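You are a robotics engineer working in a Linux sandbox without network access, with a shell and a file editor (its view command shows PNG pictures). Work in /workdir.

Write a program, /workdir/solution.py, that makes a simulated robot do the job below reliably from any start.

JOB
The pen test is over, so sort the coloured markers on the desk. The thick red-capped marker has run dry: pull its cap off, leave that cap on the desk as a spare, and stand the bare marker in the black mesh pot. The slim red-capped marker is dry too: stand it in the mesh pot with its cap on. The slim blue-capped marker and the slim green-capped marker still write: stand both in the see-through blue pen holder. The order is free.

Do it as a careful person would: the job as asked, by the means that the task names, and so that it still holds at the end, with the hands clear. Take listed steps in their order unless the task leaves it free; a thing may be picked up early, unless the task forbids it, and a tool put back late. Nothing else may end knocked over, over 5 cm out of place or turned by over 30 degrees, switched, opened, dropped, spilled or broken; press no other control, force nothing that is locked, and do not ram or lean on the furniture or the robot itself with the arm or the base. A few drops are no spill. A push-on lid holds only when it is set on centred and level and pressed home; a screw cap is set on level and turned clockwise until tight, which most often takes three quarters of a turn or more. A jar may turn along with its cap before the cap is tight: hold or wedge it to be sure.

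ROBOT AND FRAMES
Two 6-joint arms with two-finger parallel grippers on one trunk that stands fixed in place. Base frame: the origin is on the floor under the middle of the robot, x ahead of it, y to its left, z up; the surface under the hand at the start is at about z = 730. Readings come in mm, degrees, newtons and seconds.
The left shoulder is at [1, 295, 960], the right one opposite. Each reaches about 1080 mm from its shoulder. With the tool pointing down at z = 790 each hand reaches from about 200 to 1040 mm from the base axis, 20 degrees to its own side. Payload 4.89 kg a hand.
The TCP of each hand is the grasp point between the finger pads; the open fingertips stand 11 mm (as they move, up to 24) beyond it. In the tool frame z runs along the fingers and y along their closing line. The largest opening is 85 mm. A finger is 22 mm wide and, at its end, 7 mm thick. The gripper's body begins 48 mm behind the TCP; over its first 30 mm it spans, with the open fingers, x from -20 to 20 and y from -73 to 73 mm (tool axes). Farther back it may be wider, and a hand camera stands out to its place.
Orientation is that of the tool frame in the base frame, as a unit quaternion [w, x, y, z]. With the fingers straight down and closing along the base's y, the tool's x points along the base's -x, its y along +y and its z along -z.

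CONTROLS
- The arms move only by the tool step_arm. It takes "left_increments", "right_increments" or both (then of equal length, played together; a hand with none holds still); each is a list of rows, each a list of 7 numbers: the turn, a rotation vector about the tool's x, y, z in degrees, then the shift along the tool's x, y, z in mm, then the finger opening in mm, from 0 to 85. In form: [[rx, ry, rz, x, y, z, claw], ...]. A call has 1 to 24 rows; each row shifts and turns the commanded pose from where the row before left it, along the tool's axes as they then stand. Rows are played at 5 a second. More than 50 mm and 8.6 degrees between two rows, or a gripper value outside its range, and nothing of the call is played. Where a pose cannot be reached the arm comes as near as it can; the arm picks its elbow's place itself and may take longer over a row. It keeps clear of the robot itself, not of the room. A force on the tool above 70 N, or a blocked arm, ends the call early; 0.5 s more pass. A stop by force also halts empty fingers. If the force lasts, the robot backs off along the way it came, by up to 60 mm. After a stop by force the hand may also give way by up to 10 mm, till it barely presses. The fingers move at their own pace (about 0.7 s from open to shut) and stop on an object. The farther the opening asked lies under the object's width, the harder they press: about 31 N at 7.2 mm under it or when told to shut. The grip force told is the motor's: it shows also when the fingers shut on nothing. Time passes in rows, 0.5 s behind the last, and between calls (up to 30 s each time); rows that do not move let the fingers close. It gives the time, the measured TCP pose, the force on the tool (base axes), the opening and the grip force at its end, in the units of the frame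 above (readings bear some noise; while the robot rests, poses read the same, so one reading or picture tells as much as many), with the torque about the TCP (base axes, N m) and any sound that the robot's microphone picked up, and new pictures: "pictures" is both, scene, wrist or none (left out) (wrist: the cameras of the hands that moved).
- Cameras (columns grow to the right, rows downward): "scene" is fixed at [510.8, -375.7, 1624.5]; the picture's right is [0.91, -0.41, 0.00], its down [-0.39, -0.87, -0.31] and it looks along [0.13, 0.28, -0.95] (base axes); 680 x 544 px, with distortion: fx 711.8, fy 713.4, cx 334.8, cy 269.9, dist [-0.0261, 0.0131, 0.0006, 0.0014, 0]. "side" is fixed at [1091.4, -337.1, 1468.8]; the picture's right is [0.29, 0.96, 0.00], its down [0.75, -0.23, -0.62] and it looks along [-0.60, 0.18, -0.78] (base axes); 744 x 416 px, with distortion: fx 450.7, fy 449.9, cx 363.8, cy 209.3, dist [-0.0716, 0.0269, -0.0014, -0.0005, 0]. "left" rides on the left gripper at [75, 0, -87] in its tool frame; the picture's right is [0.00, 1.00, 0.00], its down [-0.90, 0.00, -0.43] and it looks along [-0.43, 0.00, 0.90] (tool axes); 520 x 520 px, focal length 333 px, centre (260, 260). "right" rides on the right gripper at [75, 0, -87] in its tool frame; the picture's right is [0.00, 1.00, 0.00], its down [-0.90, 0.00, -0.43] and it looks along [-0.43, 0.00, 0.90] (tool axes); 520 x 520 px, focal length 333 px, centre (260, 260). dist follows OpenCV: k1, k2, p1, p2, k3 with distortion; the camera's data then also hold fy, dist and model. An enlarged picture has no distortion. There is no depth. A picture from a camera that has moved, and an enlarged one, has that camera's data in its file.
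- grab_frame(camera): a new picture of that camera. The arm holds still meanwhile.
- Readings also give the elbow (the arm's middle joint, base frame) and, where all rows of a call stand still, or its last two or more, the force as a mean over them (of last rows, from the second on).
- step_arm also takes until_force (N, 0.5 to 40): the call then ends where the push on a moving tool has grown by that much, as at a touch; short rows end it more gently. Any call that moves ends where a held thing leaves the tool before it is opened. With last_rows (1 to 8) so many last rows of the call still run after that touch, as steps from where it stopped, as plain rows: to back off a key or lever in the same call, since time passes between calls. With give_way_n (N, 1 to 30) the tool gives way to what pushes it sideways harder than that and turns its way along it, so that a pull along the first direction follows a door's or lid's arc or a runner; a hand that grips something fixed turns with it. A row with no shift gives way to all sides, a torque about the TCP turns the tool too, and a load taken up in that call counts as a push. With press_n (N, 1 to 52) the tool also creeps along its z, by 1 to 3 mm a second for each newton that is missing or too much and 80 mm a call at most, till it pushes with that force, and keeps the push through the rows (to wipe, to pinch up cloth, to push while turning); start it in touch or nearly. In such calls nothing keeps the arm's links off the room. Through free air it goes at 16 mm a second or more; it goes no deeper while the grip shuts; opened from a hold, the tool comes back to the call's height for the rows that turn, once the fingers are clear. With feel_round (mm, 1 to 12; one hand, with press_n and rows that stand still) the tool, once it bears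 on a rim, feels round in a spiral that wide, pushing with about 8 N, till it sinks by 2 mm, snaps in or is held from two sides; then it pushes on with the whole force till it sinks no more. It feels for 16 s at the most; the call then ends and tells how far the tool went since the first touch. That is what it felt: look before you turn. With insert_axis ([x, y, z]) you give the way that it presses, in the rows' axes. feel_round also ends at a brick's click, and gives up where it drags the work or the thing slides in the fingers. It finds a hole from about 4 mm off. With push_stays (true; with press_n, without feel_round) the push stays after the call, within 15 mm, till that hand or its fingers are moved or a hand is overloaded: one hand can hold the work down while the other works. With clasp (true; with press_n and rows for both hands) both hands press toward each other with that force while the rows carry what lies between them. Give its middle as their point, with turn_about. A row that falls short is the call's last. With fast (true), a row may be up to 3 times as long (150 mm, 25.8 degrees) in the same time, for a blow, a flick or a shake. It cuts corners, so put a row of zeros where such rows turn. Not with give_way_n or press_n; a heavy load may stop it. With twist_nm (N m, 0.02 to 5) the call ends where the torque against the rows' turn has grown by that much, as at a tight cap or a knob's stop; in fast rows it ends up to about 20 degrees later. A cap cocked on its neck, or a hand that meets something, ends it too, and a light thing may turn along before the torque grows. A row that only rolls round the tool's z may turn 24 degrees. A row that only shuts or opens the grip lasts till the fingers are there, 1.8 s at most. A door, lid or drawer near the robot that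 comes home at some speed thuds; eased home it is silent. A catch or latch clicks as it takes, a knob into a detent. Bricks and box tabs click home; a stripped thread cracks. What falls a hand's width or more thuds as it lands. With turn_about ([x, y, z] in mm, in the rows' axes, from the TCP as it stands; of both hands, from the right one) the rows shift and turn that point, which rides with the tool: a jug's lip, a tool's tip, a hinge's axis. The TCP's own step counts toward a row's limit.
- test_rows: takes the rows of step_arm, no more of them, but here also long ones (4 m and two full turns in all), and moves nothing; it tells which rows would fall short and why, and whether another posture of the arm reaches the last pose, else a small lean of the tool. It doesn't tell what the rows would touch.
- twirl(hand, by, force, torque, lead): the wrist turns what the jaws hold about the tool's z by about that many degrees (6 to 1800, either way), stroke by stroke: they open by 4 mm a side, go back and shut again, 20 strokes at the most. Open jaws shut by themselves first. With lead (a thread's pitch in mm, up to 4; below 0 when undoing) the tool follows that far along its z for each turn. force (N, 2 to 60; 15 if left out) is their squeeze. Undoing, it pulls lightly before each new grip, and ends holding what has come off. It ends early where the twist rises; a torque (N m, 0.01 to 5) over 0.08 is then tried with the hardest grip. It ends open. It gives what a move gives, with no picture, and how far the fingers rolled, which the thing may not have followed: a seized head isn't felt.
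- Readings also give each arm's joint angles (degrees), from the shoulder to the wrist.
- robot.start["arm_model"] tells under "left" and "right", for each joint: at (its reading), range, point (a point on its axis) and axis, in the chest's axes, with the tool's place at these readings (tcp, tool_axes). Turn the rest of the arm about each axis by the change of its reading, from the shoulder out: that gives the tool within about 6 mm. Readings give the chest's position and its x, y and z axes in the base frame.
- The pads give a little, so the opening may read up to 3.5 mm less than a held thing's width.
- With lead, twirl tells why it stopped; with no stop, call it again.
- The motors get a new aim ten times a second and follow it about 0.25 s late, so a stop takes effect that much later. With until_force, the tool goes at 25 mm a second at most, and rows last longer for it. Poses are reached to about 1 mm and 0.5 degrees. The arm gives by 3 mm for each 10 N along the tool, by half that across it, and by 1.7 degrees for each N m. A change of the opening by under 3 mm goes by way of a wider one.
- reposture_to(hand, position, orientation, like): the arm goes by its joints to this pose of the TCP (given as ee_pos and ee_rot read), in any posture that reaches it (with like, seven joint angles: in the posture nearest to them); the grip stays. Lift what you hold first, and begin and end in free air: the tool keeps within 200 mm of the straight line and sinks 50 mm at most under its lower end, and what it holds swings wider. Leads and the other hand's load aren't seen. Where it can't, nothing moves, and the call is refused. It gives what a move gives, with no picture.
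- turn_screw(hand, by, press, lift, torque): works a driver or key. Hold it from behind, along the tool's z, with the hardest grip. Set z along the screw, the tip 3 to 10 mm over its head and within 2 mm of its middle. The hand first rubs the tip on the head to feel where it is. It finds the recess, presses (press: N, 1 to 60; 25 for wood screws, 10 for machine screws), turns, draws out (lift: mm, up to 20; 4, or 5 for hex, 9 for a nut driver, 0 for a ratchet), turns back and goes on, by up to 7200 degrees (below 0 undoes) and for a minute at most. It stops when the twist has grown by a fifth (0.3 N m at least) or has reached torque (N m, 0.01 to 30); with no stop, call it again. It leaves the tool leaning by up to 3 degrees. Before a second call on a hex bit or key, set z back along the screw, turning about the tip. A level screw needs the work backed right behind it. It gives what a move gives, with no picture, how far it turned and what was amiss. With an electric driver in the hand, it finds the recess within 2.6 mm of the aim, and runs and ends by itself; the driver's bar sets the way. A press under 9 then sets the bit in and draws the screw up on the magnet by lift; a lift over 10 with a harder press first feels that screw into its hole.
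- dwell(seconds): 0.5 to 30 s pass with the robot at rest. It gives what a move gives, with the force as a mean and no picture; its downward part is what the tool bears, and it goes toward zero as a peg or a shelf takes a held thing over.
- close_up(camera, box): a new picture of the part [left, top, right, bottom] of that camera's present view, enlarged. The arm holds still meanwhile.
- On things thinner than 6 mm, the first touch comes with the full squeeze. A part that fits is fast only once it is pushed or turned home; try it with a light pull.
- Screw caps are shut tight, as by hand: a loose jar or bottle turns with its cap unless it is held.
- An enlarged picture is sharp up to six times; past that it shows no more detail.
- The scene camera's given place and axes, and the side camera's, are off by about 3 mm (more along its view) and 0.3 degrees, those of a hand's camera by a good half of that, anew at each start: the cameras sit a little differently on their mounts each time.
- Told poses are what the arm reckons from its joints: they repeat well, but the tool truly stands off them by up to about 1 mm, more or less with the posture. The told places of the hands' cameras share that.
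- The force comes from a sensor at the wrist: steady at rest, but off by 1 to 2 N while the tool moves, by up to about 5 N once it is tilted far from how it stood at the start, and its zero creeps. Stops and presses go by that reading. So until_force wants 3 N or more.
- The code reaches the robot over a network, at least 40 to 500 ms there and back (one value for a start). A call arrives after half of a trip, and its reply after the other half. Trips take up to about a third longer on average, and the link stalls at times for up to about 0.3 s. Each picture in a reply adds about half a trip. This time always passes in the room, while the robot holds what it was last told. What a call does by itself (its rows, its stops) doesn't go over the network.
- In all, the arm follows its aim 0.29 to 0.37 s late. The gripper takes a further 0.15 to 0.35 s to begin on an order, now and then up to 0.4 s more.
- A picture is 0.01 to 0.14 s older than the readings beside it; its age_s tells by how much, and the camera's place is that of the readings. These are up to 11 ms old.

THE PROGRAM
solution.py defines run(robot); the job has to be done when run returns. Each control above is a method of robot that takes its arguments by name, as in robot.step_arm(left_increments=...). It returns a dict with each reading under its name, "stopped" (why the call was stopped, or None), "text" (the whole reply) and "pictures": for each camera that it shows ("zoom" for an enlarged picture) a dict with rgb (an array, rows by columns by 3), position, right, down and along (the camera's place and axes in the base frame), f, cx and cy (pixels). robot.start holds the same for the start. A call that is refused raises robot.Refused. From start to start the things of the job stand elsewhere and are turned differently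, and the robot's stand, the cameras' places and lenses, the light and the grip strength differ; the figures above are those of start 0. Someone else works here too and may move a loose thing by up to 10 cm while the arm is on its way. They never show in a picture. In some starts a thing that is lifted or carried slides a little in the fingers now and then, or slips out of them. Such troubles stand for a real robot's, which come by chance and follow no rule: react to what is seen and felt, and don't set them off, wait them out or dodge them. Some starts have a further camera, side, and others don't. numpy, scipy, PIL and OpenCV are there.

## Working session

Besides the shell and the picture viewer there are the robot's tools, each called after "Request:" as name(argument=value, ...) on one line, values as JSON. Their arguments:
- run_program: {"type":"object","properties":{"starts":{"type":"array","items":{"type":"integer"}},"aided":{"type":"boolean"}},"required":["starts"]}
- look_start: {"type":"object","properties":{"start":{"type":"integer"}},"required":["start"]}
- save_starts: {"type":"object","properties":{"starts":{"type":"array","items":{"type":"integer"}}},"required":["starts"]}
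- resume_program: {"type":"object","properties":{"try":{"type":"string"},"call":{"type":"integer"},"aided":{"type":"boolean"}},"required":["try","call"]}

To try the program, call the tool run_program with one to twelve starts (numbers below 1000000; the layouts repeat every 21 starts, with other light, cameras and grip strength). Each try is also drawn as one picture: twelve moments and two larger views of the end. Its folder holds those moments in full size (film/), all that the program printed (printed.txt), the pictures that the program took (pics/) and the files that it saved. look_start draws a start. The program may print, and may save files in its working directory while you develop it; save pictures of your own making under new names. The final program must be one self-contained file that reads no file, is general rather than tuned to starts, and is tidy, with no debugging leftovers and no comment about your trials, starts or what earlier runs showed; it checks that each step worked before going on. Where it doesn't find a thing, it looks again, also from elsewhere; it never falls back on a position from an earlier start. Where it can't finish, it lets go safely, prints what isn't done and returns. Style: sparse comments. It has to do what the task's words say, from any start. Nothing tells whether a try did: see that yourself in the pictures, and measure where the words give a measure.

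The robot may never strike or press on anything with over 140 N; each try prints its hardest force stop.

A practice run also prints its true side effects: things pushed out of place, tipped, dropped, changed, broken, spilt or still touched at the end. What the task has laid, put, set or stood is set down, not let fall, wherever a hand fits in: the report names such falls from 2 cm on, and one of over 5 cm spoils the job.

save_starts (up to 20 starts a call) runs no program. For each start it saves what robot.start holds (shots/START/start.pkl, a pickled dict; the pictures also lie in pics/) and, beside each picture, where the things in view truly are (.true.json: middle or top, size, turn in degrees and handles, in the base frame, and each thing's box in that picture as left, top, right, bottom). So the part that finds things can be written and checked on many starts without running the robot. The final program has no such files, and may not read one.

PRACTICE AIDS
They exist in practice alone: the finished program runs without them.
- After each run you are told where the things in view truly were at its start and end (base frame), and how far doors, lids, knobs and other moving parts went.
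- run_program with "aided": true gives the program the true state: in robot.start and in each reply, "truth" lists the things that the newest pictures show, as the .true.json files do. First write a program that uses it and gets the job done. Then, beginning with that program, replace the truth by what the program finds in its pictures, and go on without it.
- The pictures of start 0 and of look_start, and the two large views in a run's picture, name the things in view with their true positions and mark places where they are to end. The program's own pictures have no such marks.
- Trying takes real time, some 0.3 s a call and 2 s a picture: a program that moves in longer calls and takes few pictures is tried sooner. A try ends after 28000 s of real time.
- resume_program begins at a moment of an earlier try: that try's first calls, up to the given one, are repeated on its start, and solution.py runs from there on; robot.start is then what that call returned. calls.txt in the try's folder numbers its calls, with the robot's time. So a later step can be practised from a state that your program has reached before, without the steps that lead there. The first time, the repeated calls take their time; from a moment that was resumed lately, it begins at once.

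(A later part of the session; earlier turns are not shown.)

View /workdir/dev/out.png

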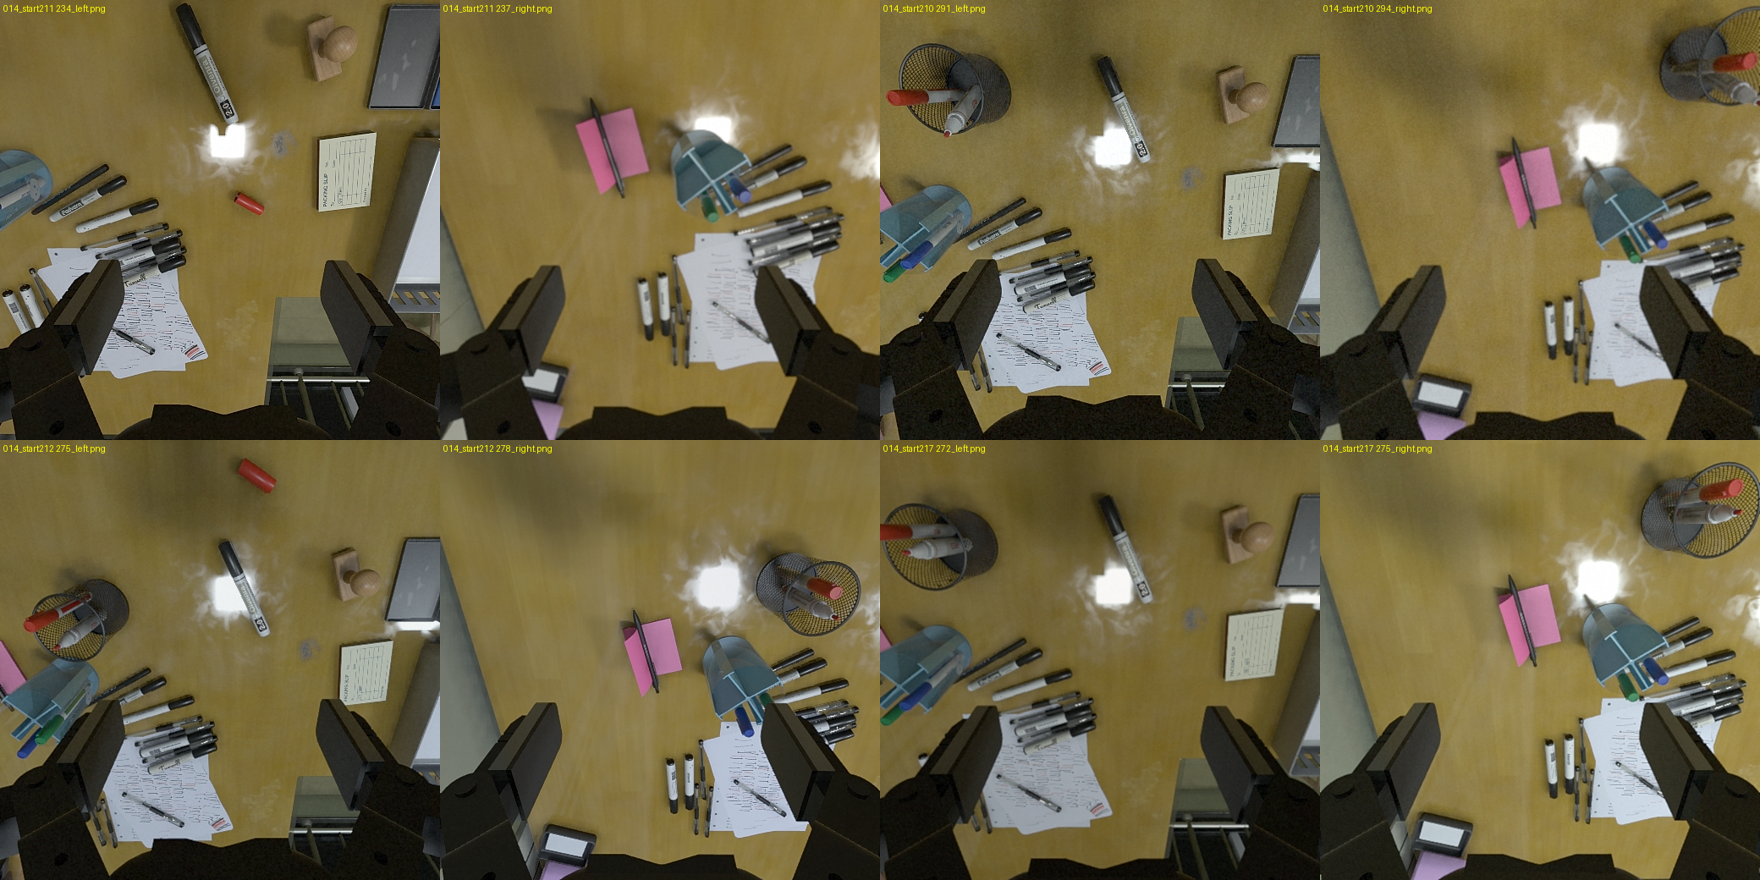

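Request:
run_program(starts=[222,223,224,225,226,227,228,229,230,316,337,358])

```text
start 222: the program ran to its end; ended at 353 s after 220 calls; force stops 0; side effects: none; picture: runs/015_start222/film.png
truly, at the start (base frame, mm): red ink slim permanent marker middle [746.0, -200.0, 737.0], turned -90.0 degrees; reject pot top [765.0, -115.0, 734.0], turned 100.0 degrees; green ink slim permanent marker middle [656.0, -217.0, 737.0], turned -90.0 degrees; pen holder top [899.0, -185.0, 734.0], turned -180.0 degrees; blue ink slim permanent marker middle [726.0, -380.0, 737.0], turned -90.0 degrees; red ink permanent marker middle [725.0, -22.0, 738.0], turned -91.0 degrees; desk top top [770.0, 71.0, 730.0], turned -180.0 degrees; refillable permanent marker cap middle [718.0, 64.0, 738.0], turned 117.0 degrees; black ink refillable permanent marker middle [764.0, 87.0, 738.0], turned 117.0 degrees; mesh pen pot middle [765.0, -115.0, 779.0], turned 100.0 degrees; rubber stamp middle [740.0, 220.0, 769.0], turned -160.0 degrees; permanent marker cap middle [777.0, -23.0, 738.0], turned -91.0 degrees; slim permanent marker cap middle [707.0, -218.0, 737.0], turned -90.0 degrees; slim permanent marker cap middle [777.0, -381.0, 737.0], turned -90.0 degrees
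truly, at the end (base frame, mm): red ink slim permanent marker middle [754.0, -138.0, 797.0], turned -111.0 degrees; reject pot top [765.0, -115.0, 734.0], turned 100.0 degrees; green ink slim permanent marker middle [927.0, -188.0, 799.0], turned -75.0 degrees; pen holder top [899.0, -185.0, 734.0], turned -180.0 degrees; blue ink slim permanent marker middle [906.0, -162.0, 799.0], turned -75.0 degrees; red ink permanent marker middle [782.0, -125.0, 798.0], turned -53.0 degrees; desk top top [770.0, 71.0, 730.0], turned -180.0 degrees; permanent marker cap middle [628.0, 91.0, 738.0], turned -32.0 degrees; slim permanent marker cap middle [753.0, -138.0, 849.0], turned -111.0 degrees; rubber stamp middle [740.0, 220.0, 769.0], turned -160.0 degrees; refillable permanent marker cap middle [718.0, 64.0, 738.0], turned 117.0 degrees; ink pad middle [750.0, 360.0, 738.0], turned -180.0 degrees; black ink refillable permanent marker middle [764.0, 87.0, 738.0], turned 117.0 degrees; mesh pen pot middle [765.0, -115.0, 779.0], turned 100.0 degrees
truly, parts that move: click pen button slides from 0 (shut) to 8 (open) mm: -0 at the start, -0 to -0 on the way, -0 at the end

start 223: the program ran to its end; ended at 386 s after 209 calls; force stops 0; side effects: none; picture: runs/015_start223/film.png
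truly, at the start (base frame, mm): red ink slim permanent marker middle [646.0, -200.0, 737.0], turned -90.0 degrees; reject pot top [618.0, -99.0, 734.0], turned 104.0 degrees; green ink slim permanent marker middle [556.0, -217.0, 737.0], turned -90.0 degrees; pen holder top [799.0, -185.0, 734.0], turned -180.0 degrees; blue ink slim permanent marker middle [626.0, -380.0, 737.0], turned -90.0 degrees; red ink permanent marker middle [625.0, -22.0, 738.0], turned -91.0 degrees; desk top top [670.0, 71.0, 730.0], turned -180.0 degrees; refillable permanent marker cap middle [618.0, 64.0, 738.0], turned 117.0 degrees; black ink refillable permanent marker middle [664.0, 87.0, 738.0], turned 117.0 degrees; permanent marker cap middle [677.0, -23.0, 738.0], turned -91.0 degrees; mesh pen pot middle [618.0, -99.0, 779.0], turned 104.0 degrees; rubber stamp middle [640.0, 220.0, 769.0], turned -160.0 degrees; slim permanent marker cap middle [809.0, -57.0, 737.0], turned 28.0 degrees; fineliner cap middle [794.0, -82.0, 736.0], turned 29.0 degrees; slim whiteboard marker cap middle [843.0, -14.0, 737.0], turned 20.0 degrees; gel pen cap middle [882.0, -7.0, 736.0], turned -163.0 degrees
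truly, at the end (base frame, mm): red ink slim permanent marker middle [598.0, -88.0, 797.0], turned 116.0 degrees; reject pot top [618.0, -99.0, 734.0], turned 104.0 degrees; green ink slim permanent marker middle [824.0, -190.0, 799.0], turned -105.0 degrees; pen holder top [799.0, -185.0, 734.0], turned 180.0 degrees; blue ink slim permanent marker middle [803.0, -161.0, 799.0], turned -91.0 degrees; red ink permanent marker middle [618.0, -100.0, 798.0], turned -69.0 degrees; desk top top [670.0, 71.0, 730.0], turned -180.0 degrees; rubber stamp middle [640.0, 220.0, 769.0], turned -160.0 degrees; slim permanent marker cap middle [597.0, -87.0, 849.0], turned 116.0 degrees; ink pad middle [650.0, 360.0, 738.0], turned -180.0 degrees; refillable permanent marker cap middle [618.0, 64.0, 738.0], turned 117.0 degrees; mesh pen pot middle [618.0, -99.0, 779.0], turned 104.0 degrees; black ink refillable permanent marker middle [664.0, 87.0, 738.0], turned 117.0 degrees; slim permanent marker cap middle [803.0, -162.0, 850.0], turned -91.0 degrees; slim permanent marker cap middle [824.0, -190.0, 850.0], turned -105.0 degrees; curled top note middle [787.0, -321.0, 759.0], its own corners [[830.0, -316.0, 790.0], [746.0, -337.0, 790.0], [749.0, -345.0, 736.0], [832.0, -325.0, 736.0]], 37% lying open
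truly, parts that move: click pen button slides from 0 (shut) to 8 (open) mm: -0 at the start, -0 to -0 on the way, -0 at the end
Looking again: the slim red marker left the fingers

start 224: the program ran to its end; ended at 470 s after 221 calls; force stops 0; side effects: none; picture: runs/015_start224/film.png
truly, at the start (base frame, mm): red ink slim permanent marker middle [696.0, -200.0, 737.0], turned -90.0 degrees; reject pot top [677.0, -116.0, 734.0], turned -113.0 degrees; green ink slim permanent marker middle [606.0, -217.0, 737.0], turned -90.0 degrees; pen holder top [849.0, -185.0, 734.0], turned -180.0 degrees; blue ink slim permanent marker middle [676.0, -380.0, 737.0], turned -90.0 degrees; red ink permanent marker middle [675.0, -22.0, 738.0], turned -91.0 degrees; desk top top [720.0, 71.0, 730.0], turned -180.0 degrees; refillable permanent marker cap middle [668.0, 64.0, 738.0], turned 117.0 degrees; black ink refillable permanent marker middle [714.0, 87.0, 738.0], turned 117.0 degrees; rubber stamp middle [690.0, 220.0, 769.0], turned -160.0 degrees; permanent marker cap middle [727.0, -23.0, 738.0], turned -91.0 degrees; mesh pen pot middle [677.0, -116.0, 779.0], turned -113.0 degrees; slim permanent marker cap middle [859.0, -57.0, 737.0], turned 28.0 degrees; fineliner cap middle [844.0, -82.0, 736.0], turned 29.0 degrees; slim whiteboard marker cap middle [893.0, -14.0, 737.0], turned 20.0 degrees; block of packing slips middle [840.0, 275.0, 735.0], turned -172.0 degrees
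truly, at the end (base frame, mm): red ink slim permanent marker middle [671.0, -138.0, 797.0], turned -8.0 degrees; reject pot top [677.0, -116.0, 734.0], turned -113.0 degrees; green ink slim permanent marker middle [876.0, -188.0, 799.0], turned -150.0 degrees; pen holder top [849.0, -185.0, 734.0], turned 180.0 degrees; blue ink slim permanent marker middle [853.0, -159.0, 799.0], turned -75.0 degrees; red ink permanent marker middle [677.0, -115.0, 798.0], turned -40.0 degrees; desk top top [720.0, 71.0, 730.0], turned -180.0 degrees; slim permanent marker cap middle [672.0, -138.0, 849.0], turned -8.0 degrees; rubber stamp middle [690.0, 220.0, 769.0], turned -160.0 degrees; permanent marker cap middle [600.0, 121.0, 738.0], turned -30.0 degrees; refillable permanent marker cap middle [668.0, 64.0, 738.0], turned 117.0 degrees; mesh pen pot middle [677.0, -116.0, 779.0], turned -113.0 degrees; ink pad middle [700.0, 360.0, 738.0], turned -180.0 degrees; black ink refillable permanent marker middle [714.0, 87.0, 738.0], turned 117.0 degrees; slim permanent marker cap middle [853.0, -160.0, 850.0], turned -75.0 degrees; curled top note middle [837.0, -321.0, 759.0], its own corners [[880.0, -316.0, 790.0], [796.0, -337.0, 790.0], [799.0, -345.0, 736.0], [882.0, -325.0, 736.0]], 37% lying open
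truly, parts that move: click pen button slides from 0 (shut) to 8 (open) mm: -0 at the start, -0 to -0 on the way, -0 at the end

start 225: the program ran to its end; ended at 351 s after 203 calls; force stops 0; side effects: none; picture: runs/015_start225/film.png
truly, at the start (base frame, mm): red ink slim permanent marker middle [696.0, -250.0, 737.0], turned -90.0 degrees; reject pot top [586.0, 20.0, 734.0], turned 88.0 degrees; green ink slim permanent marker middle [606.0, -267.0, 737.0], turned -90.0 degrees; pen holder top [849.0, -235.0, 734.0], turned -180.0 degrees; blue ink slim permanent marker middle [676.0, -430.0, 737.0], turned -90.0 degrees; red ink permanent marker middle [675.0, -72.0, 738.0], turned -91.0 degrees; desk top top [720.0, 21.0, 730.0], turned -180.0 degrees; mesh pen pot middle [586.0, 20.0, 779.0], turned 88.0 degrees; refillable permanent marker cap middle [668.0, 14.0, 738.0], turned 117.0 degrees; black ink refillable permanent marker middle [714.0, 37.0, 738.0], turned 117.0 degrees; permanent marker cap middle [727.0, -73.0, 738.0], turned -91.0 degrees; rubber stamp middle [690.0, 170.0, 769.0], turned -160.0 degrees; slim permanent marker cap middle [657.0, -268.0, 737.0], turned -90.0 degrees; slim permanent marker cap middle [727.0, -431.0, 737.0], turned -90.0 degrees; fineliner cap middle [844.0, -132.0, 736.0], turned 29.0 degrees; slim permanent marker cap middle [859.0, -107.0, 737.0], turned 28.0 degrees
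truly, at the end (base frame, mm): red ink slim permanent marker middle [594.0, 8.0, 797.0], turned 7.0 degrees; reject pot top [586.0, 20.0, 734.0], turned 88.0 degrees; green ink slim permanent marker middle [874.0, -238.0, 799.0], turned -61.0 degrees; pen holder top [849.0, -235.0, 734.0], turned -180.0 degrees; blue ink slim permanent marker middle [852.0, -209.0, 799.0], turned -106.0 degrees; red ink permanent marker middle [567.0, 26.0, 798.0], turned 109.0 degrees; desk top top [720.0, 21.0, 730.0], turned -180.0 degrees; slim permanent marker cap middle [594.0, 8.0, 849.0], turned 7.0 degrees; rubber stamp middle [690.0, 170.0, 769.0], turned -160.0 degrees; mesh pen pot middle [586.0, 20.0, 779.0], turned 88.0 degrees; ink pad middle [700.0, 310.0, 738.0], turned -180.0 degrees; permanent marker cap middle [459.0, -86.0, 738.0], turned 179.0 degrees; slim permanent marker cap middle [852.0, -210.0, 850.0], turned -106.0 degrees; refillable permanent marker cap middle [668.0, 14.0, 738.0], turned 117.0 degrees; marker refill pot middle [700.0, 460.0, 765.0], turned -120.0 degrees; slim permanent marker cap middle [874.0, -238.0, 850.0], turned -61.0 degrees
truly, parts that move: click pen button slides from 0 (shut) to 8 (open) mm: -0 at the start, -0 to -0 on the way, -0 at the end

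start 226: the program ran to its end; ended at 331 s after 202 calls; force stops 0; side effects: none; picture: runs/015_start226/film.png
truly, at the start (base frame, mm): red ink slim permanent marker middle [746.0, -200.0, 737.0], turned -90.0 degrees; reject pot top [656.0, -111.0, 734.0], turned 46.0 degrees; green ink slim permanent marker middle [656.0, -217.0, 737.0], turned -90.0 degrees; pen holder top [899.0, -185.0, 734.0], turned -180.0 degrees; blue ink slim permanent marker middle [726.0, -380.0, 737.0], turned -90.0 degrees; red ink permanent marker middle [725.0, -22.0, 738.0], turned -91.0 degrees; desk top top [770.0, 71.0, 730.0], turned -180.0 degrees; refillable permanent marker cap middle [718.0, 64.0, 738.0], turned 117.0 degrees; rubber stamp middle [740.0, 220.0, 769.0], turned -160.0 degrees; black ink refillable permanent marker middle [764.0, 87.0, 738.0], turned 117.0 degrees; mesh pen pot middle [656.0, -111.0, 779.0], turned 46.0 degrees; permanent marker cap middle [777.0, -23.0, 738.0], turned -91.0 degrees; slim permanent marker cap middle [777.0, -381.0, 737.0], turned -90.0 degrees; slim permanent marker cap middle [707.0, -218.0, 737.0], turned -90.0 degrees; ink pad middle [750.0, 360.0, 738.0], turned -180.0 degrees; block of packing slips middle [890.0, 275.0, 735.0], turned -172.0 degrees
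truly, at the end (base frame, mm): red ink slim permanent marker middle [639.0, -126.0, 797.0], turned -54.0 degrees; reject pot top [656.0, -111.0, 734.0], turned 46.0 degrees; green ink slim permanent marker middle [925.0, -191.0, 799.0], turned -91.0 degrees; pen holder top [899.0, -185.0, 734.0], turned -180.0 degrees; blue ink slim permanent marker middle [903.0, -163.0, 799.0], turned -75.0 degrees; red ink permanent marker middle [660.0, -111.0, 798.0], turned -49.0 degrees; desk top top [770.0, 71.0, 730.0], turned -180.0 degrees; slim permanent marker cap middle [639.0, -127.0, 849.0], turned -54.0 degrees; permanent marker cap middle [631.0, 91.0, 738.0], turned -31.0 degrees; rubber stamp middle [740.0, 220.0, 769.0], turned -160.0 degrees; mesh pen pot middle [656.0, -111.0, 779.0], turned 46.0 degrees; refillable permanent marker cap middle [718.0, 64.0, 738.0], turned 117.0 degrees; ink pad middle [750.0, 360.0, 738.0], turned -180.0 degrees; black ink refillable permanent marker middle [764.0, 87.0, 738.0], turned 117.0 degrees
truly, parts that move: click pen button slides from 0 (shut) to 8 (open) mm: -0 at the start, -0 to -0 on the way, -0 at the end

start 227: the program ran to its end; ended at 282 s after 184 calls; force stops 0; side effects: none; picture: runs/015_start227/film.png
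truly, at the start (base frame, mm): red ink slim permanent marker middle [646.0, -200.0, 737.0], turned -90.0 degrees; reject pot top [792.0, 89.0, 734.0], turned 167.0 degrees; green ink slim permanent marker middle [556.0, -217.0, 737.0], turned -90.0 degrees; pen holder top [924.0, -352.0, 734.0], turned 142.0 degrees; blue ink slim permanent marker middle [626.0, -380.0, 737.0], turned -90.0 degrees; red ink permanent marker middle [625.0, -22.0, 738.0], turned -91.0 degrees; desk top top [670.0, 71.0, 730.0], turned -180.0 degrees; black ink refillable permanent marker middle [664.0, 87.0, 738.0], turned 117.0 degrees; refillable permanent marker cap middle [618.0, 64.0, 738.0], turned 117.0 degrees; rubber stamp middle [640.0, 220.0, 769.0], turned -160.0 degrees; mesh pen pot middle [792.0, 89.0, 779.0], turned 167.0 degrees; permanent marker cap middle [677.0, -23.0, 738.0], turned -91.0 degrees; slim permanent marker cap middle [677.0, -381.0, 737.0], turned -90.0 degrees; slim permanent marker cap middle [607.0, -218.0, 737.0], turned -90.0 degrees; slim permanent marker cap middle [809.0, -57.0, 737.0], turned 28.0 degrees; slim whiteboard marker cap middle [843.0, -14.0, 737.0], turned 20.0 degrees
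truly, at the end (base frame, mm): red ink slim permanent marker middle [779.0, 78.0, 797.0], turned -8.0 degrees; green ink slim permanent marker middle [944.0, -334.0, 799.0], turned -105.0 degrees; pen holder top [924.0, -352.0, 734.0], turned 142.0 degrees; blue ink slim permanent marker middle [908.0, -333.0, 799.0], turned -120.0 degrees; red ink permanent marker middle [793.0, 90.0, 798.0], turned -70.0 degrees; desk top top [670.0, 71.0, 730.0], turned -180.0 degrees; rubber stamp middle [640.0, 220.0, 769.0], turned -160.0 degrees; ink pad middle [650.0, 360.0, 738.0], turned -180.0 degrees; slim permanent marker cap middle [779.0, 78.0, 849.0], turned -8.0 degrees; refillable permanent marker cap middle [618.0, 64.0, 738.0], turned 117.0 degrees; black ink refillable permanent marker middle [664.0, 87.0, 738.0], turned 117.0 degrees; curled top note middle [787.0, -321.0, 759.0], its own corners [[830.0, -316.0, 790.0], [746.0, -337.0, 790.0], [749.0, -345.0, 736.0], [832.0, -325.0, 736.0]], 37% lying open; click pen middle [780.0, -312.0, 740.0], turned 104.0 degrees; sticky note pad middle [782.0, -302.0, 733.0], turned -166.0 degrees; block of packing slips middle [790.0, 275.0, 735.0], turned -172.0 degrees; mesh pen pot middle [792.0, 89.0, 779.0], turned 167.0 degrees
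truly, parts that move: click pen button slides from 0 (shut) to 8 (open) mm: -0 at the start, -0 to -0 on the way, -0 at the end

start 228: the program ran to its end; ended at 392 s after 220 calls; force stops 0; side effects: none; picture: runs/015_start228/film.png
truly, at the start (base frame, mm): red ink slim permanent marker middle [696.0, -200.0, 737.0], turned -90.0 degrees; reject pot top [682.0, -115.0, 734.0], turned -133.0 degrees; green ink slim permanent marker middle [606.0, -217.0, 737.0], turned -90.0 degrees; pen holder top [849.0, -185.0, 734.0], turned -180.0 degrees; blue ink slim permanent marker middle [676.0, -380.0, 737.0], turned -90.0 degrees; red ink permanent marker middle [675.0, -22.0, 738.0], turned -91.0 degrees; desk top top [720.0, 71.0, 730.0], turned -180.0 degrees; rubber stamp middle [690.0, 220.0, 769.0], turned -160.0 degrees; refillable permanent marker cap middle [668.0, 64.0, 738.0], turned 117.0 degrees; slim permanent marker cap middle [727.0, -381.0, 737.0], turned -90.0 degrees; black ink refillable permanent marker middle [714.0, 87.0, 738.0], turned 117.0 degrees; permanent marker cap middle [727.0, -23.0, 738.0], turned -91.0 degrees; slim permanent marker cap middle [657.0, -218.0, 737.0], turned -90.0 degrees; curled top note middle [837.0, -321.0, 759.0], its own corners [[880.0, -316.0, 790.0], [796.0, -337.0, 790.0], [799.0, -345.0, 736.0], [882.0, -325.0, 736.0]], 37% lying open; mesh pen pot middle [682.0, -115.0, 779.0], turned -133.0 degrees; click pen middle [830.0, -312.0, 740.0], turned 104.0 degrees
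truly, at the end (base frame, mm): red ink slim permanent marker middle [690.0, -94.0, 797.0], turned -145.0 degrees; reject pot top [682.0, -115.0, 734.0], turned -133.0 degrees; green ink slim permanent marker middle [874.0, -188.0, 799.0], turned -60.0 degrees; pen holder top [849.0, -185.0, 734.0], turned 180.0 degrees; blue ink slim permanent marker middle [852.0, -159.0, 799.0], turned -75.0 degrees; red ink permanent marker middle [681.0, -117.0, 798.0], turned -72.0 degrees; desk top top [720.0, 71.0, 730.0], turned -180.0 degrees; permanent marker cap middle [598.0, 122.0, 738.0], turned -31.0 degrees; rubber stamp middle [690.0, 220.0, 769.0], turned -160.0 degrees; slim permanent marker cap middle [690.0, -94.0, 849.0], turned -145.0 degrees; refillable permanent marker cap middle [668.0, 64.0, 738.0], turned 117.0 degrees; mesh pen pot middle [682.0, -115.0, 779.0], turned -133.0 degrees; ink pad middle [700.0, 360.0, 738.0], turned -180.0 degrees; black ink refillable permanent marker middle [714.0, 87.0, 738.0], turned 117.0 degrees; slim permanent marker cap middle [852.0, -160.0, 850.0], turned -75.0 degrees; slim permanent marker cap middle [874.0, -189.0, 850.0], turned -60.0 degrees
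truly, parts that move: click pen button slides from 0 (shut) to 8 (open) mm: -0 at the start, -0 to -0 on the way, -0 at the end

start 229: the program ran to its end; ended at 376 s after 202 calls; force stops 0; side effects: none; picture: runs/015_start229/film.png
truly, at the start (base frame, mm): red ink slim permanent marker middle [696.0, -250.0, 737.0], turned -90.0 degrees; reject pot top [858.0, 35.0, 734.0], turned 171.0 degrees; green ink slim permanent marker middle [606.0, -267.0, 737.0], turned -90.0 degrees; pen holder top [849.0, -235.0, 734.0], turned -180.0 degrees; blue ink slim permanent marker middle [676.0, -430.0, 737.0], turned -90.0 degrees; red ink permanent marker middle [675.0, -72.0, 738.0], turned -91.0 degrees; desk top top [720.0, 21.0, 730.0], turned -180.0 degrees; rubber stamp middle [690.0, 170.0, 769.0], turned -160.0 degrees; refillable permanent marker cap middle [668.0, 14.0, 738.0], turned 117.0 degrees; black ink refillable permanent marker middle [714.0, 37.0, 738.0], turned 117.0 degrees; permanent marker cap middle [727.0, -73.0, 738.0], turned -91.0 degrees; ink pad middle [700.0, 310.0, 738.0], turned -180.0 degrees; mesh pen pot middle [858.0, 35.0, 779.0], turned 171.0 degrees; block of packing slips middle [840.0, 225.0, 735.0], turned -172.0 degrees; slim permanent marker cap middle [657.0, -268.0, 737.0], turned -90.0 degrees; slim permanent marker cap middle [859.0, -107.0, 737.0], turned 28.0 degrees
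truly, at the end (base frame, mm): red ink slim permanent marker middle [868.0, 16.0, 797.0], turned 37.0 degrees; reject pot top [858.0, 35.0, 734.0], turned 171.0 degrees; green ink slim permanent marker middle [876.0, -238.0, 799.0], turned -60.0 degrees; pen holder top [849.0, -235.0, 734.0], turned -180.0 degrees; blue ink slim permanent marker middle [854.0, -208.0, 799.0], turned -60.0 degrees; red ink permanent marker middle [859.0, 35.0, 798.0], turned -40.0 degrees; desk top top [720.0, 21.0, 730.0], turned -180.0 degrees; rubber stamp middle [690.0, 170.0, 769.0], turned -160.0 degrees; ink pad middle [700.0, 310.0, 738.0], turned -180.0 degrees; slim permanent marker cap middle [854.0, -209.0, 850.0], turned -60.0 degrees; refillable permanent marker cap middle [668.0, 14.0, 738.0], turned 117.0 degrees; permanent marker cap middle [706.0, -143.0, 738.0], turned -92.0 degrees; marker refill pot middle [700.0, 460.0, 765.0], turned -120.0 degrees; slim permanent marker cap middle [876.0, -239.0, 850.0], turned -60.0 degrees; black ink refillable permanent marker middle [714.0, 37.0, 738.0], turned 117.0 degrees; curled top note middle [837.0, -371.0, 759.0], its own corners [[880.0, -366.0, 790.0], [796.0, -387.0, 790.0], [799.0, -395.0, 736.0], [882.0, -375.0, 736.0]], 37% lying open
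truly, parts that move: click pen button slides from 0 (shut) to 8 (open) mm: -0 at the start, -0 to -0 on the way, -0 at the end

start 230: the program ran to its end; ended at 409 s after 245 calls; force stops 0; side effects: none; picture: runs/015_start230/film.png
truly, at the start (base frame, mm): red ink slim permanent marker middle [746.0, -250.0, 737.0], turned -90.0 degrees; reject pot top [639.0, -171.0, 734.0], turned -133.0 degrees; green ink slim permanent marker middle [656.0, -267.0, 737.0], turned -90.0 degrees; pen holder top [899.0, -235.0, 734.0], turned -180.0 degrees; blue ink slim permanent marker middle [726.0, -430.0, 737.0], turned -90.0 degrees; red ink permanent marker middle [725.0, -72.0, 738.0], turned -91.0 degrees; desk top top [770.0, 21.0, 730.0], turned -180.0 degrees; refillable permanent marker cap middle [718.0, 14.0, 738.0], turned 117.0 degrees; rubber stamp middle [740.0, 170.0, 769.0], turned -160.0 degrees; black ink refillable permanent marker middle [764.0, 37.0, 738.0], turned 117.0 degrees; permanent marker cap middle [777.0, -73.0, 738.0], turned -91.0 degrees; mesh pen pot middle [639.0, -171.0, 779.0], turned -133.0 degrees; ink pad middle [750.0, 310.0, 738.0], turned -180.0 degrees; block of packing slips middle [890.0, 225.0, 735.0], turned -172.0 degrees; slim permanent marker cap middle [909.0, -107.0, 737.0], turned 28.0 degrees; fineliner cap middle [894.0, -132.0, 736.0], turned 29.0 degrees
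truly, at the end (base frame, mm): red ink slim permanent marker middle [647.0, -147.0, 797.0], turned -117.0 degrees; reject pot top [639.0, -171.0, 734.0], turned -133.0 degrees; green ink slim permanent marker middle [923.0, -241.0, 799.0], turned -60.0 degrees; pen holder top [899.0, -235.0, 734.0], turned -180.0 degrees; blue ink slim permanent marker middle [902.0, -210.0, 799.0], turned -60.0 degrees; red ink permanent marker middle [637.0, -173.0, 798.0], turned -176.0 degrees; desk top top [770.0, 21.0, 730.0], turned -180.0 degrees; slim permanent marker cap middle [647.0, -148.0, 849.0], turned -117.0 degrees; mesh pen pot middle [639.0, -171.0, 779.0], turned -133.0 degrees; permanent marker cap middle [628.0, 65.0, 738.0], turned -29.0 degrees; rubber stamp middle [740.0, 170.0, 769.0], turned -160.0 degrees; ink pad middle [750.0, 310.0, 738.0], turned -180.0 degrees; refillable permanent marker cap middle [718.0, 14.0, 738.0], turned 117.0 degrees; marker refill pot middle [750.0, 460.0, 765.0], turned -120.0 degrees
truly, parts that move: click pen button slides from 0 (shut) to 8 (open) mm: -0 at the start, -0 to -0 on the way, -0 at the end
Looking again: the bare thick marker is not where it was seen
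Looking again: the slim red marker left the fingers

start 316: the program ran to its end; ended at 344 s after 204 calls; force stops 0; side effects: none; picture: runs/015_start316/film.png
truly, at the start (base frame, mm): red ink slim permanent marker middle [645.0, -250.0, 737.0], turned -90.0 degrees; reject pot top [493.0, -83.0, 734.0], turned 62.0 degrees; green ink slim permanent marker middle [555.0, -268.0, 737.0], turned -90.0 degrees; pen holder top [799.0, -235.0, 734.0], turned 180.0 degrees; blue ink slim permanent marker middle [625.0, -430.0, 737.0], turned -90.0 degrees; red ink permanent marker middle [625.0, -72.0, 738.0], turned -91.0 degrees; desk top top [670.0, 21.0, 730.0], turned 180.0 degrees; mesh pen pot middle [493.0, -83.0, 779.0], turned 62.0 degrees; refillable permanent marker cap middle [618.0, 14.0, 738.0], turned 117.0 degrees; rubber stamp middle [640.0, 170.0, 769.0], turned -160.0 degrees; black ink refillable permanent marker middle [664.0, 37.0, 738.0], turned 117.0 degrees; permanent marker cap middle [677.0, -73.0, 738.0], turned -91.0 degrees; slim permanent marker cap middle [676.0, -431.0, 737.0], turned -90.0 degrees; slim permanent marker cap middle [606.0, -268.0, 737.0], turned -90.0 degrees; slim permanent marker cap middle [809.0, -107.0, 737.0], turned 28.0 degrees; fineliner cap middle [794.0, -132.0, 736.0], turned 29.0 degrees
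truly, at the end (base frame, mm): red ink slim permanent marker middle [468.0, -87.0, 797.0], turned -46.0 degrees; reject pot top [493.0, -83.0, 734.0], turned 62.0 degrees; green ink slim permanent marker middle [824.0, -237.0, 799.0], turned -61.0 degrees; pen holder top [799.0, -235.0, 734.0], turned 180.0 degrees; blue ink slim permanent marker middle [802.0, -208.0, 799.0], turned -75.0 degrees; red ink permanent marker middle [496.0, -79.0, 798.0], turned 4.0 degrees; desk top top [670.0, 21.0, 730.0], turned 180.0 degrees; slim permanent marker cap middle [468.0, -88.0, 849.0], turned -46.0 degrees; rubber stamp middle [640.0, 170.0, 769.0], turned -160.0 degrees; ink pad middle [650.0, 310.0, 738.0], turned 180.0 degrees; slim permanent marker cap middle [803.0, -209.0, 850.0], turned -75.0 degrees; mesh pen pot middle [493.0, -83.0, 779.0], turned 62.0 degrees; slim permanent marker cap middle [824.0, -237.0, 850.0], turned -61.0 degrees; marker refill pot middle [650.0, 460.0, 765.0], turned -120.0 degrees; refillable permanent marker cap middle [618.0, 14.0, 738.0], turned 117.0 degrees; curled top note middle [787.0, -372.0, 759.0], its own corners [[830.0, -367.0, 790.0], [746.0, -387.0, 790.0], [748.0, -396.0, 736.0], [832.0, -375.0, 736.0]], 37% lying open
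truly, parts that move: click pen button slides from 0 (shut) to 8 (open) mm: -0 at the start, -0 to -0 on the way, -0 at the end

start 337: the program ran to its end; ended at 324 s after 202 calls; force stops 0; side effects: none; picture: runs/015_start337/film.png
truly, at the start (base frame, mm): red ink slim permanent marker middle [645.0, -250.0, 737.0], turned -90.0 degrees; reject pot top [493.0, -83.0, 734.0], turned 62.0 degrees; green ink slim permanent marker middle [555.0, -268.0, 737.0], turned -90.0 degrees; pen holder top [799.0, -235.0, 734.0], turned 180.0 degrees; blue ink slim permanent marker middle [625.0, -430.0, 737.0], turned -90.0 degrees; red ink permanent marker middle [625.0, -72.0, 738.0], turned -91.0 degrees; desk top top [670.0, 21.0, 730.0], turned 180.0 degrees; rubber stamp middle [640.0, 170.0, 769.0], turned -160.0 degrees; black ink refillable permanent marker middle [664.0, 37.0, 738.0], turned 117.0 degrees; refillable permanent marker cap middle [618.0, 14.0, 738.0], turned 117.0 degrees; permanent marker cap middle [677.0, -73.0, 738.0], turned -91.0 degrees; mesh pen pot middle [493.0, -83.0, 779.0], turned 62.0 degrees; block of packing slips middle [790.0, 225.0, 735.0], turned -172.0 degrees; slim whiteboard marker cap middle [843.0, -65.0, 737.0], turned 20.0 degrees; slim permanent marker cap middle [809.0, -107.0, 737.0], turned 28.0 degrees; fineliner cap middle [794.0, -132.0, 736.0], turned 29.0 degrees
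truly, at the end (base frame, mm): red ink slim permanent marker middle [498.0, -94.0, 797.0], turned 84.0 degrees; reject pot top [493.0, -83.0, 734.0], turned 62.0 degrees; green ink slim permanent marker middle [826.0, -237.0, 799.0], turned -90.0 degrees; pen holder top [799.0, -235.0, 734.0], turned 180.0 degrees; blue ink slim permanent marker middle [805.0, -209.0, 799.0], turned -90.0 degrees; red ink permanent marker middle [500.0, -65.0, 798.0], turned -19.0 degrees; desk top top [670.0, 21.0, 730.0], turned 180.0 degrees; slim permanent marker cap middle [498.0, -94.0, 849.0], turned 84.0 degrees; permanent marker cap middle [491.0, 223.0, 738.0], turned 2.0 degrees; rubber stamp middle [640.0, 170.0, 769.0], turned -160.0 degrees; ink pad middle [650.0, 310.0, 738.0], turned 180.0 degrees; mesh pen pot middle [493.0, -83.0, 779.0], turned 62.0 degrees; slim permanent marker cap middle [805.0, -210.0, 850.0], turned -90.0 degrees; slim permanent marker cap middle [826.0, -238.0, 850.0], turned -90.0 degrees; marker refill pot middle [650.0, 460.0, 765.0], turned -120.0 degrees; refillable permanent marker cap middle [618.0, 14.0, 738.0], turned 117.0 degrees
truly, parts that move: click pen button slides from 0 (shut) to 8 (open) mm: -0 at the start, -0 to -0 on the way, -0 at the end

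start 358: the program ran to its end; ended at 356 s after 205 calls; force stops 0; side effects: none; picture: runs/015_start358/film.png
truly, at the start (base frame, mm): red ink slim permanent marker middle [646.0, -250.0, 737.0], turned -90.0 degrees; reject pot top [493.0, -83.0, 734.0], turned 62.0 degrees; green ink slim permanent marker middle [556.0, -267.0, 737.0], turned -90.0 degrees; pen holder top [799.0, -235.0, 734.0], turned -180.0 degrees; blue ink slim permanent marker middle [626.0, -430.0, 737.0], turned -90.0 degrees; red ink permanent marker middle [625.0, -72.0, 738.0], turned -91.0 degrees; desk top top [670.0, 21.0, 730.0], turned -180.0 degrees; mesh pen pot middle [493.0, -83.0, 779.0], turned 62.0 degrees; refillable permanent marker cap middle [618.0, 14.0, 738.0], turned 117.0 degrees; black ink refillable permanent marker middle [664.0, 37.0, 738.0], turned 117.0 degrees; permanent marker cap middle [677.0, -73.0, 738.0], turned -91.0 degrees; slim permanent marker cap middle [677.0, -431.0, 737.0], turned -90.0 degrees; rubber stamp middle [640.0, 170.0, 769.0], turned -160.0 degrees; slim permanent marker cap middle [607.0, -268.0, 737.0], turned -90.0 degrees; curled top note middle [787.0, -371.0, 759.0], its own corners [[830.0, -366.0, 790.0], [746.0, -387.0, 790.0], [749.0, -395.0, 736.0], [832.0, -375.0, 736.0]], 37% lying open; fineliner cap middle [794.0, -132.0, 736.0], turned 29.0 degrees
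truly, at the end (base frame, mm): red ink slim permanent marker middle [500.0, -104.0, 797.0], turned 81.0 degrees; reject pot top [493.0, -83.0, 734.0], turned 62.0 degrees; green ink slim permanent marker middle [825.0, -238.0, 799.0], turned -90.0 degrees; pen holder top [799.0, -235.0, 734.0], turned -180.0 degrees; blue ink slim permanent marker middle [803.0, -209.0, 799.0], turned -75.0 degrees; red ink permanent marker middle [498.0, -74.0, 798.0], turned 4.0 degrees; desk top top [670.0, 21.0, 730.0], turned -180.0 degrees; slim permanent marker cap middle [500.0, -104.0, 849.0], turned 81.0 degrees; rubber stamp middle [640.0, 170.0, 769.0], turned -160.0 degrees; ink pad middle [650.0, 310.0, 738.0], turned -180.0 degrees; slim permanent marker cap middle [803.0, -210.0, 850.0], turned -75.0 degrees; mesh pen pot middle [493.0, -83.0, 779.0], turned 62.0 degrees; slim permanent marker cap middle [825.0, -238.0, 850.0], turned -90.0 degrees; marker refill pot middle [650.0, 460.0, 765.0], turned -120.0 degrees; refillable permanent marker cap middle [618.0, 14.0, 738.0], turned 117.0 degrees; black ink refillable permanent marker middle [664.0, 37.0, 738.0], turned 117.0 degrees
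truly, parts that move: click pen button slides from 0 (shut) to 8 (open) mm: -0 at the start, -0 to -0 on the way, -0 at the end
```

```bash
cd /workdir; cat > dev/last2.py <<'E'
import sys, glob
from PIL import Image, ImageDraw
ims=[]
for run in sys.argv[1:]:
    for k in (-2,-1):
        f=sorted(glob.glob(f"/workdir/runs/{run}/pics/*_left.png"))[k]
        im=Image.open(f).convert("RGB").point(lambda v:int(255*(v/255)**0.7))
        ImageDraw.Draw(im).text((4,4),f"{run} {f.split('/')[-1]}",fill=(255,255,0))
        ims.append(im)
S=440
out=Image.new("RGB",(4*S,S*((len(ims)+3)//4)))
for i,im in enumerate(ims): out.paste(im.resize((S,S)),(i%4*S,i//4*S))
out.save("/workdir/dev/out.png")
E
python3 dev/last2.py 015_start223 015_start227 015_start316 015_start358; ls runs/015_start230/pics/*.png | xargs -n1 basename | tr '\n' ' '
```

```text
000_left.png 000_right.png 000_scene.png 000_side.png 005_left.png 009_right.png 011_left.png 012_right.png 013_scene.png 014_side.png 017_right.png 021_right.png 040_right.png 044_right.png 052_left.png 057_left.png 081_right.png 084_right.png 091_left.png 094_right.png 097_left.png 098_right.png 099_scene.png 100_side.png 103_left.png 106_left.png 116_left.png 117_scene.png 118_side.png 121_left.png 124_left.png 130_left.png 131_scene.png 132_side.png 135_right.png 139_right.png 153_left.png 156_right.png 158_left.png 159_right.png 160_scene.png 161_side.png 163_right.png 167_right.png 183_right.png 187_right.png 195_right.png 196_scene.png 197_side.png 200_right.png 202_right.png 208_right.png 209_scene.png 210_side.png 213_right.png 216_right.png 225_right.png 226_scene.png 227_side.png 230_right.png 232_right.png 238_right.png 239_scene.png 240_side.png 243_right.png 246_right.png 255_right.png 256_scene.png 257_side.png 260_right.png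 262_right.png 267_right.png 268_scene.png 269_side.png 272_left.png 275_right.png 277_left.png 278_right.png 279_scene.png 280_side.png 
```

View /workdir/dev/out.png

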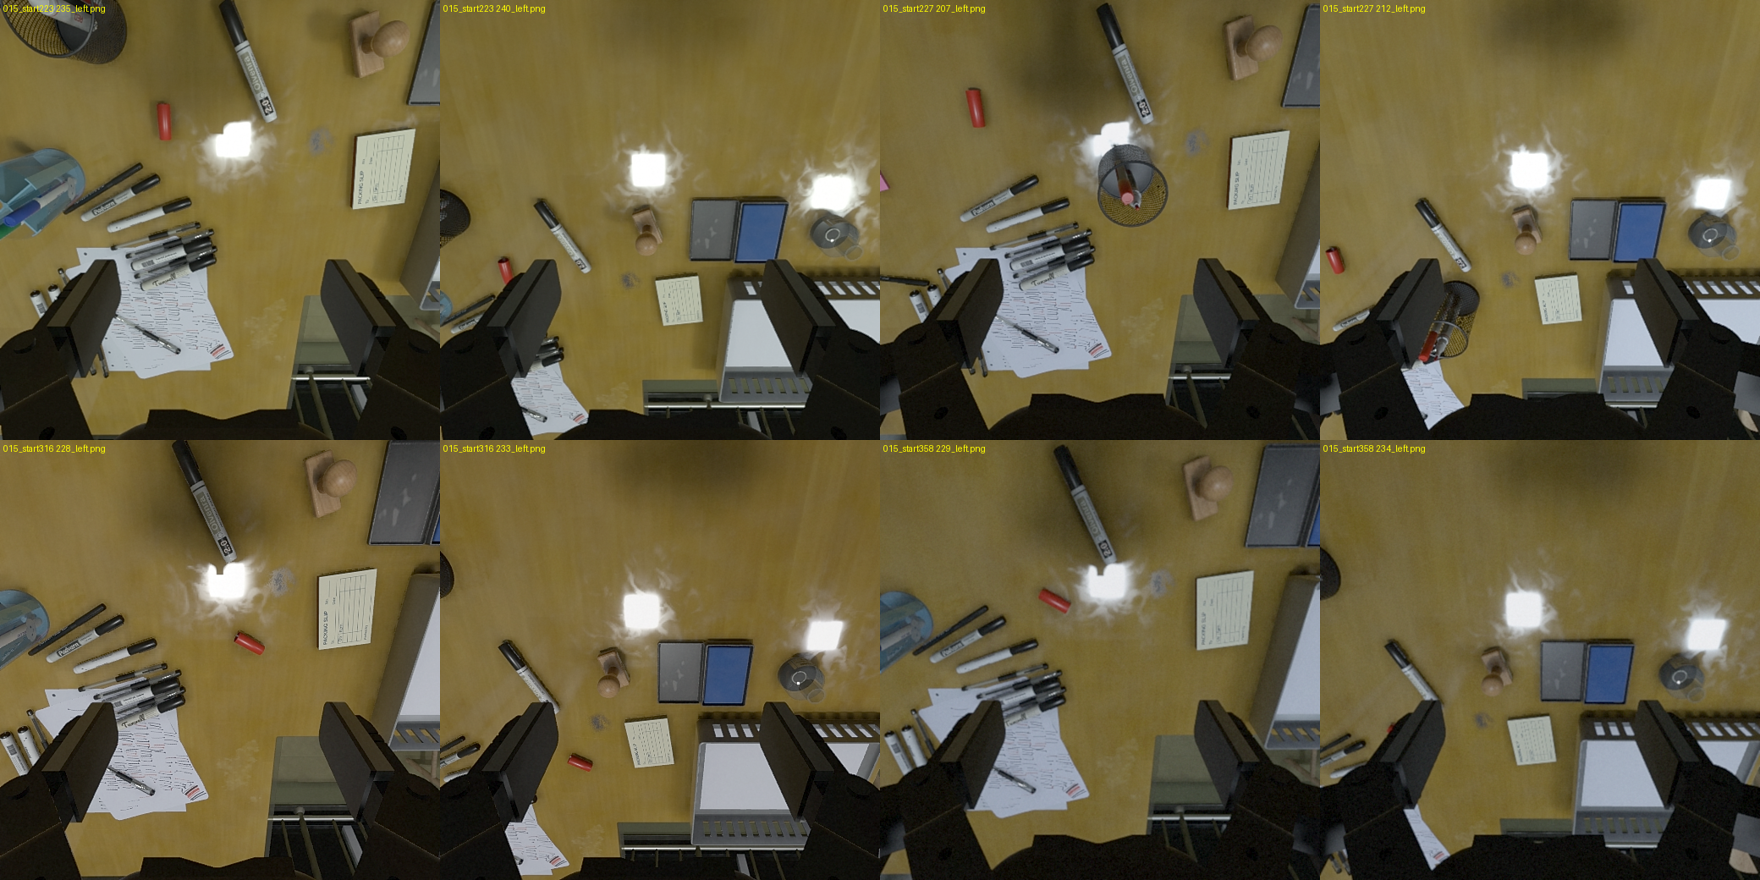

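```bash
cd /workdir; python3 - <<'E'
from PIL import Image, ImageDraw
names=["081_right","084_right","103_left","106_left"]
S=440
out=Image.new("RGB",(4*S,S))
for i,n in enumerate(names):
    im=Image.open(f"runs/015_start230/pics/{n}.png").convert("RGB").point(lambda v:int(255*(v/255)**0.7))
    ImageDraw.Draw(im).text((4,4),n,fill=(255,255,0))
    out.paste(im.resize((S,S)),(i*S,0))
out.save("dev/out.png")
E
sed -n 120,142p runs/015_start230/calls.txt; wc -l /tmp/f1.txt; grep -c OK /tmp/f1.txt; grep "FAIL\|KNOCK" /tmp/f1.txt | cut -c1-400; cmp solution.py dev/clean.py && cmp solution.py runs/015_start358/solution.py && echo same; grep -n "open(\|pickle\|truth\|np.load\|imwrite" solution.py
```

```text
120 209.9 s step_arm
121 211.7 s step_arm
122 213.5 s step_arm
123 215.9 s step_arm
124 218.3 s step_arm
125 218.4 s grab_frame
126 221.0 s step_arm
127 223.4 s step_arm
128 223.5 s grab_frame
129 225.8 s step_arm
130 226.0 s grab_frame
131 226.2 s grab_frame
132 226.5 s grab_frame
133 226.8 s grab_frame
134 235.7 s step_arm
135 235.9 s grab_frame
136 237.1 s step_arm
137 241.6 s step_arm
138 241.8 s grab_frame
139 242.9 s step_arm
140 244.8 s step_arm
141 246.8 s step_arm
142 247.8 s step_arm
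152 /tmp/f1.txt
150
295 FAIL  calls 128 16s worst -14.9 steps 8 {'slip bare': 1} {'the bare thick marker left the fingers': 1, 'Not done: bare thick marker': 1} [] 
306 OK KNOCK calls 144 21s worst -7.8 steps 9 {'slip red': 1} {'the slim red marker left the fingers': 1} [('touch', 'left', -3, 8, ['work', 'stand', 'insert', 'line'])] 
320 FAIL  calls 241 67s worst -15.0 steps 15 {'slip bare': 1, 'slip green': 2, 'slip blue': 1} {'the bare thick marker left the fingers': 1, 'the slim green marker left the fingers': 2, 'the slim blue marker left the fingers': 1, 'Not done: bare thick marker': 1} [] 
same
```

View /workdir/dev/out.png

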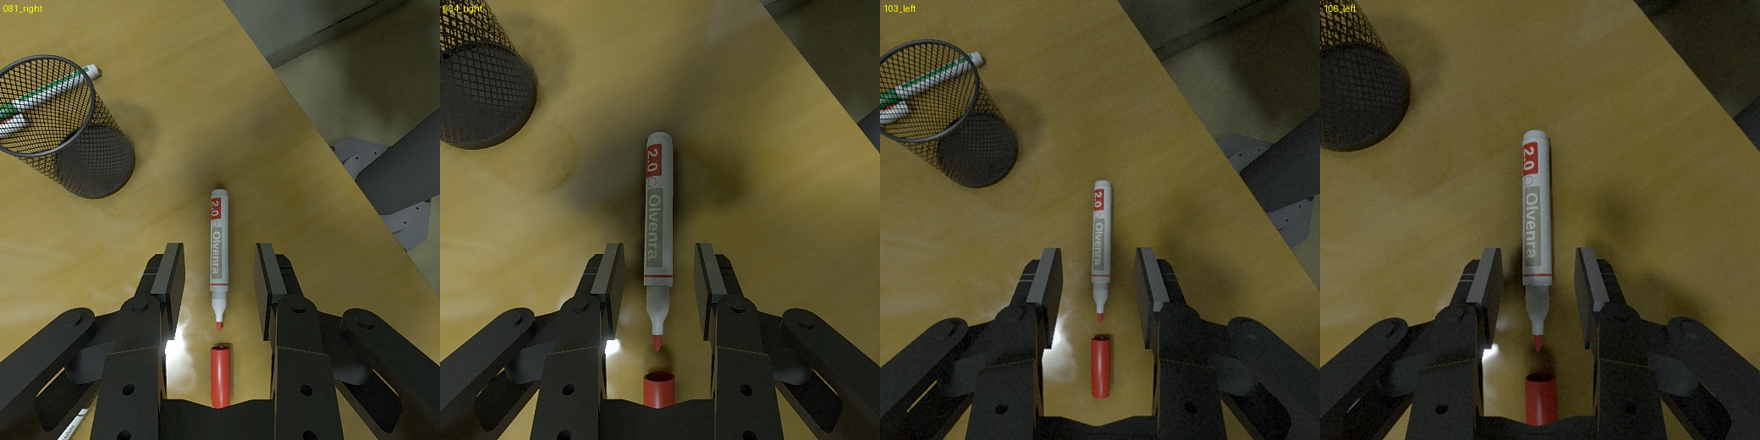

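```bash
pkill -f fake.py; cd /workdir; python3 -m py_compile solution.py && cmp solution.py runs/014_start210/solution.py && cmp solution.py runs/015_start358/solution.py && echo "final file is the tested one"; grep -l "left the fingers" runs/01[45]_*/printed.txt; grep -l "Not done" runs/01[45]_*/printed.txt | wc -l
```

```text
final file is the tested one
runs/014_start210/printed.txt
runs/014_start212/printed.txt
runs/014_start217/printed.txt
runs/015_start223/printed.txt
runs/015_start230/printed.txt
0
```

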